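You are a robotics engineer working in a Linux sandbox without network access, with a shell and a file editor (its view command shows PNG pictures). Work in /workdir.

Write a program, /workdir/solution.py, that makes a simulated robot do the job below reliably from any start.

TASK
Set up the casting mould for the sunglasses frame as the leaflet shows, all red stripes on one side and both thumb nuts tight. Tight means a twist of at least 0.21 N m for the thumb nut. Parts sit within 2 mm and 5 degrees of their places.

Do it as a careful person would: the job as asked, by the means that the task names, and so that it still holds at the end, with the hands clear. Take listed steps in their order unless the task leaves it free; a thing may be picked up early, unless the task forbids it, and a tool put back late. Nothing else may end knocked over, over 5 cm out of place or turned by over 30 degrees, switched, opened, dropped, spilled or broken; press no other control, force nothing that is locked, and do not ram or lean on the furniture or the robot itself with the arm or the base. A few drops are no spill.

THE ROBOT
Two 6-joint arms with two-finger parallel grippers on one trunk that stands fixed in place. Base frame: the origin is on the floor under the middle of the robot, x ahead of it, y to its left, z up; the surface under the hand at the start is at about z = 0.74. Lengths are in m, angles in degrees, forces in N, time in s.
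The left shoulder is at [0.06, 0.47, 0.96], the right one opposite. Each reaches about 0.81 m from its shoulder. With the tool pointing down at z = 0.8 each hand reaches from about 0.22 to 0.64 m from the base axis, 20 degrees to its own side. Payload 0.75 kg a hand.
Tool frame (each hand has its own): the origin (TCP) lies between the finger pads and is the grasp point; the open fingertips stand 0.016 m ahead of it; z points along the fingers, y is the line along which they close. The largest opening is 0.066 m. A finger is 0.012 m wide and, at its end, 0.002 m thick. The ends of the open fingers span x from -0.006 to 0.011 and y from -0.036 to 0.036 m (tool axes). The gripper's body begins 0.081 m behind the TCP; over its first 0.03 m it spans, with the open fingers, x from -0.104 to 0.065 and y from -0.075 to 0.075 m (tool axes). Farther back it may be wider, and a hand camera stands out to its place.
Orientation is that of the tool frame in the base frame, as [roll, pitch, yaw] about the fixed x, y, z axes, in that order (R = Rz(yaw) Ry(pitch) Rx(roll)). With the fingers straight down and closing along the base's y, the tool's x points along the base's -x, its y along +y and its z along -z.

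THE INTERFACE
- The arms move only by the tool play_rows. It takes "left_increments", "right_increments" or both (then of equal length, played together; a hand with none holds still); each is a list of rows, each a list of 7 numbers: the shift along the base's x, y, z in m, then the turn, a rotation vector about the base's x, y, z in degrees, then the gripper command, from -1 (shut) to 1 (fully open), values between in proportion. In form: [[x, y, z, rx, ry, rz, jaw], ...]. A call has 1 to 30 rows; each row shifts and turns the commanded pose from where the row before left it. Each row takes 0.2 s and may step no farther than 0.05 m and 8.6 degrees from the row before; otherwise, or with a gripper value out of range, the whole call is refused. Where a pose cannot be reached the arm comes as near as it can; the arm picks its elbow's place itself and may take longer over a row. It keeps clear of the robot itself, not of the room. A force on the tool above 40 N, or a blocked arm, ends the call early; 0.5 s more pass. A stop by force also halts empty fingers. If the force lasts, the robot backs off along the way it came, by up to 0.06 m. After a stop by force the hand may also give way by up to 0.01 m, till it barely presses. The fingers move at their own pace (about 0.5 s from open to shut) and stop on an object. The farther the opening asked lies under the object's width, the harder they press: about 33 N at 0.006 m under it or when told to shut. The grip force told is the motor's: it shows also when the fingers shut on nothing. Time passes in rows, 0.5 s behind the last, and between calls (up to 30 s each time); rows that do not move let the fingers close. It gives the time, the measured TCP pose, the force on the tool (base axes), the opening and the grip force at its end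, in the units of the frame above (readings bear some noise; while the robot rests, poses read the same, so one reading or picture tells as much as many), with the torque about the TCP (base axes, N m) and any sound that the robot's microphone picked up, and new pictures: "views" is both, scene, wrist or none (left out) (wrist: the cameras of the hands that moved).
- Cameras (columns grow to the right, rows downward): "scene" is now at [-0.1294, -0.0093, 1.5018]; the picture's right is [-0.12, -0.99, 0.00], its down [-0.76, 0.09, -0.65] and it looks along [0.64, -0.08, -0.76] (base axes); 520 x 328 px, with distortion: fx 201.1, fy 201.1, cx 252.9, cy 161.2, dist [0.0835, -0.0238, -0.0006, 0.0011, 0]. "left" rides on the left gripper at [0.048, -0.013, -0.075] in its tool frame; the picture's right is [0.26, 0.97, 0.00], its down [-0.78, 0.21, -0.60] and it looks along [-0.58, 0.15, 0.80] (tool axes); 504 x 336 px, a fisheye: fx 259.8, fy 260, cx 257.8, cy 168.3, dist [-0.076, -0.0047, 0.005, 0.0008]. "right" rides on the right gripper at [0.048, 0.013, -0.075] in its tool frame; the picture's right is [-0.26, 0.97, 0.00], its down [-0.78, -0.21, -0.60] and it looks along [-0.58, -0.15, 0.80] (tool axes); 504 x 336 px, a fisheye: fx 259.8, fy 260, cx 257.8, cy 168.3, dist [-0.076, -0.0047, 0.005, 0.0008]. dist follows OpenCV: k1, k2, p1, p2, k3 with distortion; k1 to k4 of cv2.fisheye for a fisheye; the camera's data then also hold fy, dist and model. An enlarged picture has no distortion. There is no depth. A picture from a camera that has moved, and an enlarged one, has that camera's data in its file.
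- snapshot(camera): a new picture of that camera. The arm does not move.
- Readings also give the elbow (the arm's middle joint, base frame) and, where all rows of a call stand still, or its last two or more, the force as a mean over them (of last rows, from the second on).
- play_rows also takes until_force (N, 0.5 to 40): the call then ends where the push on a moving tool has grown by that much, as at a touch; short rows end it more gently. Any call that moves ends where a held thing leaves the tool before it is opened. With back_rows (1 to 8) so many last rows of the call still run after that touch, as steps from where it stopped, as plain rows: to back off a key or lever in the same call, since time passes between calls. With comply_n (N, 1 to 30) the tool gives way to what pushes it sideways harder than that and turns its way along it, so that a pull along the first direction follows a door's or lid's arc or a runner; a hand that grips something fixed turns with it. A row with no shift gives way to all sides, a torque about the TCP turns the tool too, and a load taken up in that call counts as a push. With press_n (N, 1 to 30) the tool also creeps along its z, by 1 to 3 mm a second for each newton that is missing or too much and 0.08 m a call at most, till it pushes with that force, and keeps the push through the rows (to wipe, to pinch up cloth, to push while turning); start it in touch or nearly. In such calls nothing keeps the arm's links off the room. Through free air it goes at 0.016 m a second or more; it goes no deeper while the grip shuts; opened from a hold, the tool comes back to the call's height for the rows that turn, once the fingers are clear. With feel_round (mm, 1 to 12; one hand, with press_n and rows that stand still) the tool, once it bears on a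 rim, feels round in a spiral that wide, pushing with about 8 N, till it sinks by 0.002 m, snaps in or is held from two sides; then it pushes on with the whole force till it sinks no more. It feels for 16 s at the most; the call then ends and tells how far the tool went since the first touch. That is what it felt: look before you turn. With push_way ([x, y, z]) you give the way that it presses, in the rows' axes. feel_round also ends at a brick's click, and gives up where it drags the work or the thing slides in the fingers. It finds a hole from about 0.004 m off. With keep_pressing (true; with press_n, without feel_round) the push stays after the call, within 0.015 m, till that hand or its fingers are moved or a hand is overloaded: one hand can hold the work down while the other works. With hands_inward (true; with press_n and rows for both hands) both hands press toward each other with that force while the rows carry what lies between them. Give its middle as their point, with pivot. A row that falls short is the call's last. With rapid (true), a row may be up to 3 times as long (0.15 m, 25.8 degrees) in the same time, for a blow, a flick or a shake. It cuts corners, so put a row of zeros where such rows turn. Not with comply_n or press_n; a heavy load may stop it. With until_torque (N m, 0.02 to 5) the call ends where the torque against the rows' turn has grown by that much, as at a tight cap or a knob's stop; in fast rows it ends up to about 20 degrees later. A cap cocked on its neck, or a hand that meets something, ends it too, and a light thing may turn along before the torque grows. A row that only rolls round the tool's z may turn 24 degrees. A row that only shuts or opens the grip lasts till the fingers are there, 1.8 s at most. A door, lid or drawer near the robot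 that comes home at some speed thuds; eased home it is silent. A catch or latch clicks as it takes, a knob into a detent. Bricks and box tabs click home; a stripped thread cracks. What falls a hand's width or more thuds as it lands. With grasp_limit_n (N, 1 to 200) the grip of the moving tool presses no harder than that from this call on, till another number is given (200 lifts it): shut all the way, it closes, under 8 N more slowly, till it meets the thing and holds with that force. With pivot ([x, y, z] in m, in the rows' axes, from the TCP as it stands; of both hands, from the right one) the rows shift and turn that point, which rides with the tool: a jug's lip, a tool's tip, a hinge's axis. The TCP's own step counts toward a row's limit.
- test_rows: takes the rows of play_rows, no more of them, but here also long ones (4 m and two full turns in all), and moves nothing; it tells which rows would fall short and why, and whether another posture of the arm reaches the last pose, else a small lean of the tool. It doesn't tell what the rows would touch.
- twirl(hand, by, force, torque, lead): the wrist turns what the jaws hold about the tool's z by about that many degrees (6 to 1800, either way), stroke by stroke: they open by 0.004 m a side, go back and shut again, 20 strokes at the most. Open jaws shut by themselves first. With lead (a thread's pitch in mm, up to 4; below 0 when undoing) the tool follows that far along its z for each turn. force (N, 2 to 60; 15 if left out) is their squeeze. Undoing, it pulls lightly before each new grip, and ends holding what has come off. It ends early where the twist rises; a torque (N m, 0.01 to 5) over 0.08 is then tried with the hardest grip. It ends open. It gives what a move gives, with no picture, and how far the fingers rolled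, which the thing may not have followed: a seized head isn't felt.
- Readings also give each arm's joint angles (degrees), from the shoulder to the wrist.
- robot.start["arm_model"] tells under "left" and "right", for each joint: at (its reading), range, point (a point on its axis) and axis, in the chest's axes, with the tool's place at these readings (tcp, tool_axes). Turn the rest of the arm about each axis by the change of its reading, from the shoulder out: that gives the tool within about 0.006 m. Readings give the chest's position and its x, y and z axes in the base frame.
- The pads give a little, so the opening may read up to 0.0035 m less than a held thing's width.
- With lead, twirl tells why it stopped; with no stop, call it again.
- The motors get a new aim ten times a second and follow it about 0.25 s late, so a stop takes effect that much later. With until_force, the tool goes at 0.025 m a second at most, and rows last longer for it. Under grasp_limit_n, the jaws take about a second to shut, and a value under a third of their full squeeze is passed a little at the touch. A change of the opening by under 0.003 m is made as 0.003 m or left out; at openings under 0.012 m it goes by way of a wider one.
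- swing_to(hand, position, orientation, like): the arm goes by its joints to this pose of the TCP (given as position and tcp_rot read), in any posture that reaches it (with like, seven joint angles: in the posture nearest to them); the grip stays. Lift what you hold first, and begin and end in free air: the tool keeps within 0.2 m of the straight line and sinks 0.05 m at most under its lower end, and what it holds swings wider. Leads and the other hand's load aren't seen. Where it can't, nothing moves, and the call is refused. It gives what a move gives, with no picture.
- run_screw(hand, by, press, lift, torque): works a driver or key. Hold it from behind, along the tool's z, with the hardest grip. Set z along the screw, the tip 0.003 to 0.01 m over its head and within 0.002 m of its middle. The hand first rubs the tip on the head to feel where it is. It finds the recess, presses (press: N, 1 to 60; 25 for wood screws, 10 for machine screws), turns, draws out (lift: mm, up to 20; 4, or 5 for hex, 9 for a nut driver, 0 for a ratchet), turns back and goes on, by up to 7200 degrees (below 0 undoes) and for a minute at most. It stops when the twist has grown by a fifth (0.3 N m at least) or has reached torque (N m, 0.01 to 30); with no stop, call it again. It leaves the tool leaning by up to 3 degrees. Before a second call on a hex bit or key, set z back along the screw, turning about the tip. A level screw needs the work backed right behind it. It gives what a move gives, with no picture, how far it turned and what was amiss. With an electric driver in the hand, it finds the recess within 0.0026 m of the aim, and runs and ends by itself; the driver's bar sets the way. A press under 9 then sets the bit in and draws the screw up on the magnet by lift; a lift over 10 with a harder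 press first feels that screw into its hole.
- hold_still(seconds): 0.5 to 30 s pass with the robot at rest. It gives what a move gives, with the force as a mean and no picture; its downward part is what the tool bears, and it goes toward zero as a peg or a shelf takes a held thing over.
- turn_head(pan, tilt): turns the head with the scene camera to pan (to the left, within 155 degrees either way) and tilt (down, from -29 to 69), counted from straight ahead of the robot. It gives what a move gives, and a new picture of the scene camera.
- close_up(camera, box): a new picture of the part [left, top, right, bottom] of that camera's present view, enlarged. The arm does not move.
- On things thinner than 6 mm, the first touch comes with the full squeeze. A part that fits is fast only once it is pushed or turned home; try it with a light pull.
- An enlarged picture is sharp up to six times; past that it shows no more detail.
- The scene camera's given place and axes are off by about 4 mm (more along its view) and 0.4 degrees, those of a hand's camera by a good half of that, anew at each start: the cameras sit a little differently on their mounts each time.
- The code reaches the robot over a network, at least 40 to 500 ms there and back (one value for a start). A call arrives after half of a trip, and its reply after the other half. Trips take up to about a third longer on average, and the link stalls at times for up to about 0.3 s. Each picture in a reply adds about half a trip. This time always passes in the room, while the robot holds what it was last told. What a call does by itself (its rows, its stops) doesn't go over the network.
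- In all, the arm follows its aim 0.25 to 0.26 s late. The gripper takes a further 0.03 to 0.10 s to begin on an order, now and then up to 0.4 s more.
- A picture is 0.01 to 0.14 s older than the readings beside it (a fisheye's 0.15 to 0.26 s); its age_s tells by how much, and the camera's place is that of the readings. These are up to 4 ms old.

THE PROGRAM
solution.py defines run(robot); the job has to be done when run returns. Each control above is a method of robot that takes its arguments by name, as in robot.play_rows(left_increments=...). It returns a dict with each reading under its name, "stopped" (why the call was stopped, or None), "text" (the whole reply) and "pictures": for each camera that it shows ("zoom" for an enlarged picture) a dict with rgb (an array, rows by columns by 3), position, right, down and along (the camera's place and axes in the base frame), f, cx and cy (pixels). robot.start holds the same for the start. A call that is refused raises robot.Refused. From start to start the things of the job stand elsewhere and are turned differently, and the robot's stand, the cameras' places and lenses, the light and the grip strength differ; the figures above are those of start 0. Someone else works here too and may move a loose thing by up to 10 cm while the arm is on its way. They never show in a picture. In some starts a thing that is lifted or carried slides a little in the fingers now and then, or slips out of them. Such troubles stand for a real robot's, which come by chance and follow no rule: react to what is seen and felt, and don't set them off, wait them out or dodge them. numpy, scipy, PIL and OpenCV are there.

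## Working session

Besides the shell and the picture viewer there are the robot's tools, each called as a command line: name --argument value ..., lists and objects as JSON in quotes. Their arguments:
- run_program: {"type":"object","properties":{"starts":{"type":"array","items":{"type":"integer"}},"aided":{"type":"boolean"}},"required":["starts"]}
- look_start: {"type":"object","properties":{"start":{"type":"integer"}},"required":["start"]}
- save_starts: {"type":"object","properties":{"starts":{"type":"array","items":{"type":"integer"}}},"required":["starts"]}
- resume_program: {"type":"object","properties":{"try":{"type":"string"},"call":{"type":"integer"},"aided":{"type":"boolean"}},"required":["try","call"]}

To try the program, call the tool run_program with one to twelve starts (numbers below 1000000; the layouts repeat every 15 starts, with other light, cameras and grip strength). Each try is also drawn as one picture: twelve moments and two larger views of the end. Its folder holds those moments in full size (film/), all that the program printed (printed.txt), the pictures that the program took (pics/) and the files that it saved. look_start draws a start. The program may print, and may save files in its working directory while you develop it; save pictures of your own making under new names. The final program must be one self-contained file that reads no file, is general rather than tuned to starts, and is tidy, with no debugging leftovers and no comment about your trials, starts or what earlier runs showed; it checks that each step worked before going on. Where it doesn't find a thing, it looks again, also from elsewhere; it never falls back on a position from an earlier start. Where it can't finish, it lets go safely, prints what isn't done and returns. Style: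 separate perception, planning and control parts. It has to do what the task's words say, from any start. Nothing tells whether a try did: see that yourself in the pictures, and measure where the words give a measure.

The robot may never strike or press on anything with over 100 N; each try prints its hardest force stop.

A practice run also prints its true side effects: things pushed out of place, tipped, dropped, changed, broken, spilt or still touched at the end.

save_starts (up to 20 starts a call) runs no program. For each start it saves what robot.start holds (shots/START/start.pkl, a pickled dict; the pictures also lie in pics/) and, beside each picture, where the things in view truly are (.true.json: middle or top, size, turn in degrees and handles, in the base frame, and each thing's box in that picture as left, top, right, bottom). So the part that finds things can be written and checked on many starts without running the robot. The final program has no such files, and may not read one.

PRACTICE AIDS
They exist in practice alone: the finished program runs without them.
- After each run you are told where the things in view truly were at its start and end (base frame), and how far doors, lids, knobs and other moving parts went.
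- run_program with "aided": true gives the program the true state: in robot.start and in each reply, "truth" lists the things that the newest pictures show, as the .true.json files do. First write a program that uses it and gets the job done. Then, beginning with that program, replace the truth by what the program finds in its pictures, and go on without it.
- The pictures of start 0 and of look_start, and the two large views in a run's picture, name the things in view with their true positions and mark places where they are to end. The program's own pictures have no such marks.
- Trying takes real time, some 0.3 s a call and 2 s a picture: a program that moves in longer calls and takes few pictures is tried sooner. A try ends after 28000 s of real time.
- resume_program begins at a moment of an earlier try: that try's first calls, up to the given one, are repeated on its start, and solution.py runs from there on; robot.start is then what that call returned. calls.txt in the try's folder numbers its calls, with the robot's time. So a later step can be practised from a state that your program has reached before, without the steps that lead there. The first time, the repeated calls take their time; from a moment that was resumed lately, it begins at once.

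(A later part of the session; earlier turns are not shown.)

```bash
cd /workdir && ls -la . src dev exp runs && wc -l src/*.py
```

```text
.:
total 124
drwxr-xr-x 10 agent agent  4096 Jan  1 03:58 .
drwxr-xr-x 22 root  root   4096 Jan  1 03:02 ..
-rw-r--r--  1 agent agent   313 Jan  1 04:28 build.py
drwxr-xr-x  3 agent agent  4096 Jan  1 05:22 dev
drwxr-xr-x  2 agent agent  4096 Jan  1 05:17 exp
-rw-r--r--  1 agent agent   521 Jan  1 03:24 mont.py
drwxr-xr-x  2 agent agent  4096 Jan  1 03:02 pics
drwxr-xr-x 44 agent agent  4096 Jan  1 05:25 runs
drwxr-xr-x 17 agent agent  4096 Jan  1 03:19 shots
-rw-r--r--  1 agent agent 67163 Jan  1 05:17 solution.py
drwxr-xr-x  2 agent agent  4096 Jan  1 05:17 src
drwxr-xr-x  3 agent agent  4096 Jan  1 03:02 start0
drwxr-xr-x  2 agent agent  4096 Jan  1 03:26 v

dev:
total 544
drwxr-xr-x  3 agent agent   4096 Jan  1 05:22 .
drwxr-xr-x 10 agent agent   4096 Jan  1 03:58 ..
drwxr-xr-x  2 agent agent   4096 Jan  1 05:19 __pycache__
-rw-r--r--  1 agent agent   4398 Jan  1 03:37 ba.py
-rw-r--r--  1 agent agent   1185 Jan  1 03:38 c1.py
-rw-r--r--  1 agent agent    769 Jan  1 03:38 c2.py
-rw-r--r--  1 agent agent   2279 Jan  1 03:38 c3.py
-rw-r--r--  1 agent agent   1347 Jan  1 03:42 c4.py
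-rw-r--r--  1 agent agent    403 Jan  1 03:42 c5.py
-rw-r--r--  1 agent agent 126072 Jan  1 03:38 cal2.pkl
-rw-r--r--  1 agent agent 126015 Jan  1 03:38 cal4.pkl
-rw-r--r--  1 agent agent    974 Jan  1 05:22 ds.py
-rw-r--r--  1 agent agent   4198 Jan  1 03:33 fit.py
-rw-r--r--  1 agent agent   1133 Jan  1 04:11 g1.py
-rw-r--r--  1 agent agent    205 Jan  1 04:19 g10.py
-rw-r--r--  1 agent agent   1152 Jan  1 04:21 g11.py
-rw-r--r--  1 agent agent    448 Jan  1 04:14 g2.py
-rw-r--r--  1 agent agent    963 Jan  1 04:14 g3.py
-rw-r--r--  1 agent agent   2984 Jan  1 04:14 g4.py
-rw-r--r--  1 agent agent    283 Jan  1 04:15 g5.py
-rw-r--r--  1 agent agent   2161 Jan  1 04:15 g6.py
-rw-r--r--  1 agent agent    543 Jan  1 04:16 g7.py
-rw-r--r--  1 agent agent   1840 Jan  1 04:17 g8.py
-rw-r--r--  1 agent agent    497 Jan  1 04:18 g9.py
-rw-r--r--  1 agent agent   2564 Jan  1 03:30 h.py
-rw-r--r--  1 agent agent  39255 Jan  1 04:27 hints.pkl
-rw-r--r--  1 agent agent    613 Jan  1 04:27 hints.py
-rw-r--r--  1 agent agent   1537 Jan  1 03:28 kin.py
-rw-r--r--  1 agent agent   2235 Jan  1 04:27 ld.py
-rw-r--r--  1 agent agent  65598 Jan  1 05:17 lib.py
-rw-r--r--  1 agent agent    839 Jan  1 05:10 m1.py
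-rw-r--r--  1 agent agent   1334 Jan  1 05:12 m2.py
-rw-r--r--  1 agent agent   1159 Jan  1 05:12 m3.py
-rw-r--r--  1 agent agent   6227 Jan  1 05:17 old_common.py
-rw-r--r--  1 agent agent   6803 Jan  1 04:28 old_job.py
-rw-r--r--  1 agent agent    918 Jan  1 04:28 p1.py
-rw-r--r--  1 agent agent   1815 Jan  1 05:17 rec.py
-rw-r--r--  1 agent agent   1054 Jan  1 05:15 s1.py
-rw-r--r--  1 agent agent    849 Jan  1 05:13 s2.py
-rw-r--r--  1 agent agent   3979 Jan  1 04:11 sb.py
-rw-r--r--  1 agent agent   3229 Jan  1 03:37 solid.py
-rw-r--r--  1 agent agent   1952 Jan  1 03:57 t1.py
-rw-r--r--  1 agent agent   2145 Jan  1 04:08 t2.py
-rw-r--r--  1 agent agent    578 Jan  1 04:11 t3.py
-rw-r--r--  1 agent agent    546 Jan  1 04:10 t4.py
-rw-r--r--  1 agent agent   1114 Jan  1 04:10 t5.py
-rw-r--r--  1 agent agent   1800 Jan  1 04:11 t6.py

exp:
total 20
drwxr-xr-x  2 agent agent 4096 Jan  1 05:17 .
drwxr-xr-x 10 agent agent 4096 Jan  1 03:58 ..
-rw-r--r--  1 agent agent  284 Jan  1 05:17 common.py
-rw-r--r--  1 agent agent 1279 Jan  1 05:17 data.py
-rw-r--r--  1 agent agent 1731 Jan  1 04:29 x.py

runs:
total 176
drwxr-xr-x 44 agent agent 4096 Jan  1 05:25 .
drwxr-xr-x 10 agent agent 4096 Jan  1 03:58 ..
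drwxr-xr-x  3 agent agent 4096 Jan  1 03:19 002_start1
drwxr-xr-x  4 agent agent 4096 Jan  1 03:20 003_start0
drwxr-xr-x  4 agent agent 4096 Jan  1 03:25 004_start0
drwxr-xr-x  4 agent agent 4096 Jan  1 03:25 004_start1
drwxr-xr-x  4 agent agent 4096 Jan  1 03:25 004_start2
drwxr-xr-x  4 agent agent 4096 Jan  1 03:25 004_start3
drwxr-xr-x  4 agent agent 4096 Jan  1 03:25 004_start4
drwxr-xr-x  4 agent agent 4096 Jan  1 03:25 004_start5
drwxr-xr-x  4 agent agent 4096 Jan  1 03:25 004_start6
drwxr-xr-x  4 agent agent 4096 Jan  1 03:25 004_start7
drwxr-xr-x  4 agent agent 4096 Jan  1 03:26 005_start10
drwxr-xr-x  4 agent agent 4096 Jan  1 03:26 005_start11
drwxr-xr-x  4 agent agent 4096 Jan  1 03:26 005_start12
drwxr-xr-x  4 agent agent 4096 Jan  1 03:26 005_start13
drwxr-xr-x  4 agent agent 4096 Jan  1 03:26 005_start14
drwxr-xr-x  4 agent agent 4096 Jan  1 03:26 005_start8
drwxr-xr-x  4 agent agent 4096 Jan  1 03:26 005_start9
drwxr-xr-x  4 agent agent 4096 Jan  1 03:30 006_start0
drwxr-xr-x  4 agent agent 4096 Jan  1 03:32 007_start0
drwxr-xr-x  4 agent agent 4096 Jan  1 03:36 008_start2
drwxr-xr-x  4 agent agent 4096 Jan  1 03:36 008_start4
drwxr-xr-x  4 agent agent 4096 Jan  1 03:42 009_start12
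drwxr-xr-x  4 agent agent 4096 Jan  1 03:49 010_start12
drwxr-xr-x  4 agent agent 4096 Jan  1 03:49 010_start3
drwxr-xr-x  4 agent agent 4096 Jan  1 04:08 011_start0
drwxr-xr-x  4 agent agent 4096 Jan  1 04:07 011_start3
drwxr-xr-x  4 agent agent 4096 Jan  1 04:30 012_start0
drwxr-xr-x  4 agent agent 4096 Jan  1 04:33 012_start2
drwxr-xr-x  4 agent agent 4096 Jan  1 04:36 012_start4
drwxr-xr-x  4 agent agent 4096 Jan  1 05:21 013_start6
drwxr-xr-x  4 agent agent 4096 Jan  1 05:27 014_start0
drwxr-xr-x  4 agent agent 4096 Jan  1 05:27 014_start1
drwxr-xr-x  4 agent agent 4096 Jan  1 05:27 014_start11
drwxr-xr-x  4 agent agent 4096 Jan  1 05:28 014_start12
drwxr-xr-x  4 agent agent 4096 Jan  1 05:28 014_start13
drwxr-xr-x  4 agent agent 4096 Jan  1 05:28 014_start14
drwxr-xr-x  4 agent agent 4096 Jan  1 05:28 014_start2
drwxr-xr-x  4 agent agent 4096 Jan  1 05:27 014_start3
drwxr-xr-x  4 agent agent 4096 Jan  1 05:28 014_start5
drwxr-xr-x  4 agent agent 4096 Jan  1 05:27 014_start7
drwxr-xr-x  4 agent agent 4096 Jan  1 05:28 014_start8
drwxr-xr-x  4 agent agent 4096 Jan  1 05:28 014_start9

src:
total 88
drwxr-xr-x  2 agent agent  4096 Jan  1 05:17 .
drwxr-xr-x 10 agent agent  4096 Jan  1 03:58 ..
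-rw-r--r--  1 agent agent  7471 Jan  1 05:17 a_base.py
-rw-r--r--  1 agent agent  6364 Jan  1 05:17 b_solid.py
-rw-r--r--  1 agent agent  8828 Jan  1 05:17 c_parts.py
-rw-r--r--  1 agent agent 15959 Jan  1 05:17 d_vision.py
-rw-r--r--  1 agent agent  4714 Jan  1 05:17 e_survey.py
-rw-r--r--  1 agent agent 10525 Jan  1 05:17 f_plan.py
-rw-r--r--  1 agent agent  6267 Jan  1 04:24 g_control.py
-rw-r--r--  1 agent agent  5470 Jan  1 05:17 h_place.py
  206 src/a_base.py
  125 src/b_solid.py
  164 src/c_parts.py
  294 src/d_vision.py
   74 src/e_survey.py
  218 src/f_plan.py
  122 src/g_control.py
  102 src/h_place.py
 1305 total
```

```bash
cd /workdir && for d in runs/014_start*; do echo == $d; cat $d/notes.txt | cut -c1-220 | tail -12; done
```

```text
== runs/014_start0
[0|0|0|0] /workdir/runs/014_start0
[65|112|148|15] right [-1.03 -0.02 -0.27  2.72  0.47  0.9 ] [-0.34  0.23 -0.02] [1.9 0.7 2.8 3.6 3.3 2.8 1.7 2.  2.8 4.1 1.4 2.5 2.8 3.9 3.7 1.6 5.3 0.9 3.8 3.7 3.3 2.2 2.5 3.9 1.9 2.7]
[65|112|148|15] left [-0.14 -0.02  0.08  0.29 -0.41 -1.55] [ 0.04  0.88 -0.36] [ 2.8  0.6  3.6  2.4  0.6  1.2  2.6  1.4  0.7  2.  22.9  3.9  1.4  0.8  2.1  1.7]
[65|112|148|15] scene [ 0.93  1.2  -8.22 -0.87 -1.52 -0.4 ] [np.float64(3.5), np.float64(0.7), np.float64(0.8), np.float64(1.1), np.float64(1.9), np.float64(1.2), np.float64(24.3)]
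[65|112|148|15] [(array([ 0.53, -0.04,  0.74]), np.float64(-90.1)), (array([ 0.5 , -0.32,  0.74]), np.float64(179.9)), (array([0.52, 0.26, 0.74]), np.float64(-105.2)), (array([0.44, 0.28, 0.76]), np.float64(-105.5)), (ar
[65|112|148|15] end
== runs/014_start1
[0|0|0|0] /workdir/runs/014_start1
[72|124|164|16] right [-0.04  0.03 -0.1  -0.03 -1.32  2.34] [ 0.77 -0.02 -0.55] [1.9 1.3 4.9 1.3 0.7 3.9 3.7 2.1 2.1 0.5 2.7 0.8 1.1 4.  2.  1.  2.2 2.1 1.5 1.9 3.2 1.3 1.7 0.7 1.5 1. ]
[72|124|164|16] left [ 2.02 -0.44  0.24 -5.21 -0.32 -0.85] [ 0.6   0.29 -0.28] [ 3.1  1.1  0.3  1.7  1.6  2.6 11.1  9.7  7.2  2.4  2.2  1.2  3.9  0.8  2.4  2.4  1.4  1.8  3.   1.2]
[72|124|164|16] scene [ 0.43 -0.08  8.84  5.81 -4.83  0.81] [np.float64(1.7), np.float64(1.9), np.float64(0.8), np.float64(1.1), np.float64(2.3), np.float64(0.8), np.float64(3.1)]
[72|124|164|16] [(array([ 0.48, -0.1 ,  0.74]), np.float64(-89.9)), (array([ 0.45, -0.38,  0.74]), np.float64(-180.0)), (array([0.44, 0.19, 0.74]), np.float64(-96.3)), (array([0.35, 0.19, 0.76]), np.float64(-96.4)), (arr
[72|124|164|16] end
== runs/014_start11
[0|0|0|0] /workdir/runs/014_start11
[60|112|144|13] right [-0.51 -0.16  0.15  1.58  0.87  1.24] [ 0.14  0.3  -0.15] [2.7 1.8 2.4 1.1 2.3 2.  0.8 2.2 1.8 2.6 1.5 0.8 2.9 1.8 3.  1.9 3.3 0.8]
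[60|112|144|13] left [ 0.05  0.12 -0.37  0.05  1.94  0.97] [-0.1   0.88  0.03] [2.1 0.9 1.4 1.9 2.3 2.7 2.2 0.8 1.6 2.3 1.3 1.2 3.1 2.  5.6 1.5 0.4]
[60|112|144|13] scene [-1.11  2.66 -1.38  2.38  0.12 -6.19] [np.float64(3.9), np.float64(1.5), np.float64(2.6), np.float64(2.9), np.float64(1.6), np.float64(2.5)]
[60|112|144|13] [(array([ 0.58, -0.09,  0.74]), np.float64(-89.9)), (array([ 0.55, -0.37,  0.74]), np.float64(179.9)), (array([0.56, 0.2 , 0.74]), np.float64(-106.3)), (array([0.48, 0.22, 0.76]), np.float64(-106.6)), (ar
[60|112|144|13] end
== runs/014_start12
[0|0|0|0] /workdir/runs/014_start12
[67|120|155|14] right [ 1.16  0.03 -0.04 -2.61  0.28  2.52] [0.69 1.14 0.5 ] [2.7 5.  5.1 1.7 3.8 1.7 2.6 0.9 4.1 1.6 2.9 1.4 1.  2.5 2.9 3.1 1.9 2.4 1.3 1.4 1.4 1.  5.  1.5]
[67|120|155|14] left [ 0.69  0.23 -0.76 -1.46  3.08 -0.7 ] [0.6  0.26 0.11] [ 1.8  1.5 19.5  1.2  1.9  0.8  1.5  3.1  1.   3.8  2.2  1.7  1.8  1.5  2.9]
[67|120|155|14] scene [ 5.22  1.08  0.37  7.14 -3.59 -7.33] [np.float64(2.5), np.float64(0.4), np.float64(1.7), np.float64(3.7), np.float64(5.6), np.float64(8.1)]
[67|120|155|14] [(array([ 0.58, -0.09,  0.74]), np.float64(-89.6)), (array([ 0.55, -0.37,  0.74]), np.float64(-179.6)), (array([0.58, 0.22, 0.74]), np.float64(-100.9)), (array([0.49, 0.24, 0.76]), np.float64(-101.6)), (a
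[67|120|155|14] end
== runs/014_start13
[0|0|0|0] /workdir/runs/014_start13
[73|125|165|14] right [-0.04 -0.12  0.22  1.73 -1.23  4.28] [ 0.56  1.23 -0.37] [1.9 0.3 0.8 2.5 0.7 1.3 2.  1.1 3.2 2.9 2.6 3.3 2.2 2.5 1.6 0.7 1.4 2.  1.7 2.9 1.5 1.4 2.4 0.8 2.  2.9 1.6]
[73|125|165|14] left [ 0.14  0.13 -0.38  1.19  2.06  3.25] [-0.31  0.51 -0.83] [ 2.5  1.2 17.1  1.7  0.4 27.5  1.9  1.4  1.2 13.7  2.4  1.3  1.   1.4  3.6  2.4  6.9  2.1  1.9  1.   1.8]
[73|125|165|14] scene [ 3.53 -2.47  5.11 -5.93 -6.02 -3.05] [np.float64(9.4), np.float64(3.6), np.float64(2.9), np.float64(8.2), np.float64(6.2)]
[73|125|165|14] [(array([ 0.53, -0.04,  0.74]), np.float64(-89.4)), (array([ 0.48, -0.32,  0.74]), np.float64(-179.8)), (array([0.51, 0.25, 0.74]), np.float64(-92.3)), (array([0.43, 0.25, 0.76]), np.float64(-92.8)), (arr
[73|125|165|14] end
== runs/014_start14
[0|0|0|0] /workdir/runs/014_start14
[70|136|170|14] right [-0.53 -0.04 -0.29  2.09  0.51  0.03] [-0.12  0.19  0.2 ] [3.7 1.9 6.1 7.7 1.4 2.8 8.7 3.6 1.4 1.5 1.9 0.9 2.4 1.6 1.7 2.4 2.3 1.8 1.7 2.  1.4 1.4 1.3]
[70|136|170|14] left [-0.81  0.62 -0.75  2.92  1.1   1.96] [-0.22  1.09 -0.54] [ 4.5  1.4 22.9 33.7  1.3 15.4 25.6  3.6  7.5  3.   7.2  2.2  2.3  3.2  0.6  1.7  3.9  2.6]
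[70|136|170|14] scene [  3.7    0.61 -11.01  -0.9    0.29   6.89] [np.float64(5.1), np.float64(0.7), np.float64(1.9), np.float64(2.1), np.float64(20.2), np.float64(21.7)]
[70|136|170|14] [(array([ 0.48, -0.04,  0.74]), np.float64(-89.9)), (array([ 0.45, -0.32,  0.74]), np.float64(-179.9)), (array([0.47, 0.27, 0.74]), np.float64(-168.2)), (array([0.39, 0.25, 0.76]), np.float64(-78.2)), (ar
[70|136|170|14] end
== runs/014_start2
[0|0|0|0] /workdir/runs/014_start2
[70|123|167|14] right [ 0.78  0.05 -0.17 -1.82 -0.73 -3.3 ] [0.24 0.17 0.  ] [2.4 1.5 2.2 6.  2.4 1.8 2.2 1.  2.3 2.2 3.6 2.  1.4 0.1 1.8 1.1 2.7 1.5 0.8 2.1 1.1 0.3 2.5 2.1 1.9 2.1]
[70|123|167|14] left [ 0.48 -0.08 -0.25 -1.15  0.25 -1.05] [0.46 0.51 0.59] [2.5 1.2 1.6 2.6 0.3 1.4 1.4 1.6 3.6 3.3 0.8 0.8 1.8 2.6]
[70|123|167|14] scene [ 0.04  2.09  6.35 -0.13 -1.72  4.88] [np.float64(3.4), np.float64(0.4), np.float64(1.4), np.float64(2.7), np.float64(1.2), np.float64(3.1)]
[70|123|167|14] [(array([ 0.48, -0.04,  0.74]), np.float64(-89.9)), (array([ 0.45, -0.32,  0.74]), np.float64(-179.9)), (array([0.48, 0.26, 0.74]), np.float64(-171.7)), (array([0.39, 0.24, 0.76]), np.float64(-81.3)), (ar
[70|123|167|14] end
== runs/014_start3
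[0|0|0|0] /workdir/runs/014_start3
[63|101|145|14] right [ 0.27  0.09 -0.2  -0.24 -0.33  2.3 ] [ 0.45 -0.1  -0.3 ] [1.5 1.1 2.8 1.8 1.4 1.  1.8 3.  2.4 1.5 1.4 1.4 1.3 2.7 2.1 1.  1.8 3.1 1.5 1.  3.2 0.9 2.6 1.6 4.6]
[63|101|145|14] left [ 0.67 -0.21  0.29 -1.2   0.39 -0.85] [-0.37  0.54 -0.46] [ 2.9 14.2  4.2  2.   1.4  2.7  0.8  2.2  3.4  5.9  1.4  2.   4.4]
[63|101|145|14] scene [-1.29 -0.26  4.2   2.9  -9.39  0.04] [np.float64(1.6), np.float64(1.2), np.float64(7.6), np.float64(1.1), np.float64(2.0)]
[63|101|145|14] [(array([ 0.63, -0.04,  0.74]), np.float64(-89.8)), (array([ 0.56, -0.32,  0.74]), np.float64(-179.8)), (array([0.59, 0.23, 0.74]), np.float64(179.6)), (array([0.5 , 0.22, 0.76]), np.float64(-90.6)), (arr
[63|101|145|14] end
== runs/014_start5
[0|0|0|0] /workdir/runs/014_start5
[70|116|161|15] right [ 2.12  0.2  -0.44 -3.53 -1.5   6.  ] [0.83 0.9  0.73] [2.3 0.7 2.7 2.8 3.4 1.4 2.3 1.7 1.4 1.7 1.2 0.4 3.6 1.3 1.6 5.  1.4 1.7 3.5 3.7 2.5 2.6 1.6 1.7 2.1 2.4 2.3 1.2 1. ]
[70|116|161|15] left [ 0.97  0.46 -0.82 -0.21  3.46  2.88] [0.05 0.65 0.08] [ 2.7  1.2 15.4  2.4  0.5  5.6  1.9  1.5  2.  13.5  8.1  2.7  1.8  3.   1.5  1.4  1.4  1.7  0.8]
[70|116|161|15] scene [  9.3    2.16  -2.32   6.38 -13.58 -11.31] [np.float64(3.4), np.float64(1.4), np.float64(0.4), np.float64(1.7), np.float64(2.1), np.float64(1.9), np.float64(1.8)]
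[70|116|161|15] [(array([ 0.53, -0.04,  0.74]), np.float64(-89.0)), (array([ 0.51, -0.32,  0.74]), np.float64(-179.1)), (array([0.5 , 0.25, 0.74]), np.float64(-98.6)), (array([0.42, 0.26, 0.76]), np.float64(-99.7)), (arr
[70|116|161|15] end
== runs/014_start7
[0|0|0|0] /workdir/runs/014_start7
[75|135|177|16] right [ 0.96  0.07 -0.44 -2.07 -3.31 -0.95] [ 0.41 -0.4   0.86] [3.2 1.5 2.8 1.3 1.1 2.4 1.6 5.1 4.2 2.1 4.9 3.7 3.7 5.2 2.3 4.  1.2 2.  1.3 1.3 2.3 4.2 2.6 2.1 1.2 2.  2.6]
[75|135|178|16] left [ 0.23  0.38 -0.67 -0.03 -1.85 -3.46] [-0.68  0.5   2.07] [3.2 1.1 1.  2.  1.3 0.9 2.4 1.1 0.5 2.4 3.9 2.3 1.6 3.8 4.1 2.5 1.2 5.7 2.5 1.8 1.3]
[75|135|178|16] scene [  5.46  -2.34   3.05   4.35 -10.22  -4.39] [np.float64(2.2), np.float64(0.6), np.float64(1.0), np.float64(4.1), np.float64(28.2)]
[75|135|178|16] [(array([ 0.54, -0.04,  0.74]), np.float64(-89.7)), (array([ 0.51, -0.32,  0.74]), np.float64(-179.7)), (array([0.54, 0.27, 0.74]), np.float64(-171.2)), (array([0.45, 0.26, 0.76]), np.float64(-81.5)), (ar
[75|135|178|16] end
== runs/014_start8
[0|0|0|0] /workdir/runs/014_start8
[73|157|188|16] right [ 0.46 -0.09  0.21 -1.39 -0.01 -4.26] [ 0.78  0.3  -0.25] [0.8 1.  1.3 5.1 1.  4.  3.2 1.  3.1 1.9 0.6 2.6 1.3 1.1 0.4 0.7 3.6 1.7 2.6 1.1 2.  2.  1.  3.5 1.2 1.4 1.6 2.8 3.  1.3 2.4]
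[73|157|188|16] left [ 0.93 -0.11 -0.33 -2.57  1.56  2.9 ] [0.4  0.29 0.3 ] [1.7 0.5 2.  2.6 1.6 4.3 2.5 0.3 2.9 1.5 7.  2.9 2.3 2.5 2.7 1.1 1.9 2.9 1.8 2.2 4.1 0.3]
[73|157|188|16] scene [ 1.62 -0.91 -4.64  2.67 -8.14 -0.21] [np.float64(3.0), np.float64(1.1), np.float64(3.2), np.float64(2.0), np.float64(4.0), np.float64(34.6)]
[73|157|188|16] [(array([ 0.53, -0.05,  0.74]), np.float64(-89.9)), (array([ 0.5 , -0.33,  0.74]), np.float64(-180.0)), (array([0.53, 0.23, 0.74]), np.float64(-179.8)), (array([0.44, 0.23, 0.76]), np.float64(-90.2)), (ar
[73|157|188|16] end
== runs/014_start9
[0|0|0|0] /workdir/runs/014_start9
[72|146|186|15] right [-0.89 -0.2   0.3   1.41  0.43  0.89] [ 0.3  -0.22 -0.61] [2.  1.4 3.6 0.7 1.2 3.2 1.5 2.3 2.2 6.  2.8 1.9 2.5 0.8 1.2 1.1 1.8 1.6 1.5 2.9 1.5 2.  3.  1.9 2.8 0.9 1.3]
[72|146|186|15] left [-0.53  0.3  -0.58  0.34 -0.31  0.73] [0.29 1.21 0.15] [ 2.1  1.7  7.7  2.4  0.7 13.5  2.4  1.5  8.8  2.5  3.   2.8  3.9  3.4  1.6  2.3  1.   1.2  1.6  1.2]
[72|146|186|15] scene [-1.67 -0.49 -7.08  6.44  8.04 -5.02] [np.float64(1.5), np.float64(0.8), np.float64(1.1), np.float64(2.1), np.float64(24.2)]
[72|146|186|15] [(array([ 0.53, -0.05,  0.74]), np.float64(-90.5)), (array([ 0.5 , -0.33,  0.74]), np.float64(179.5)), (array([0.51, 0.26, 0.74]), np.float64(-156.4)), (array([0.43, 0.23, 0.76]), np.float64(-66.6)), (arr
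[72|146|186|15] end
```

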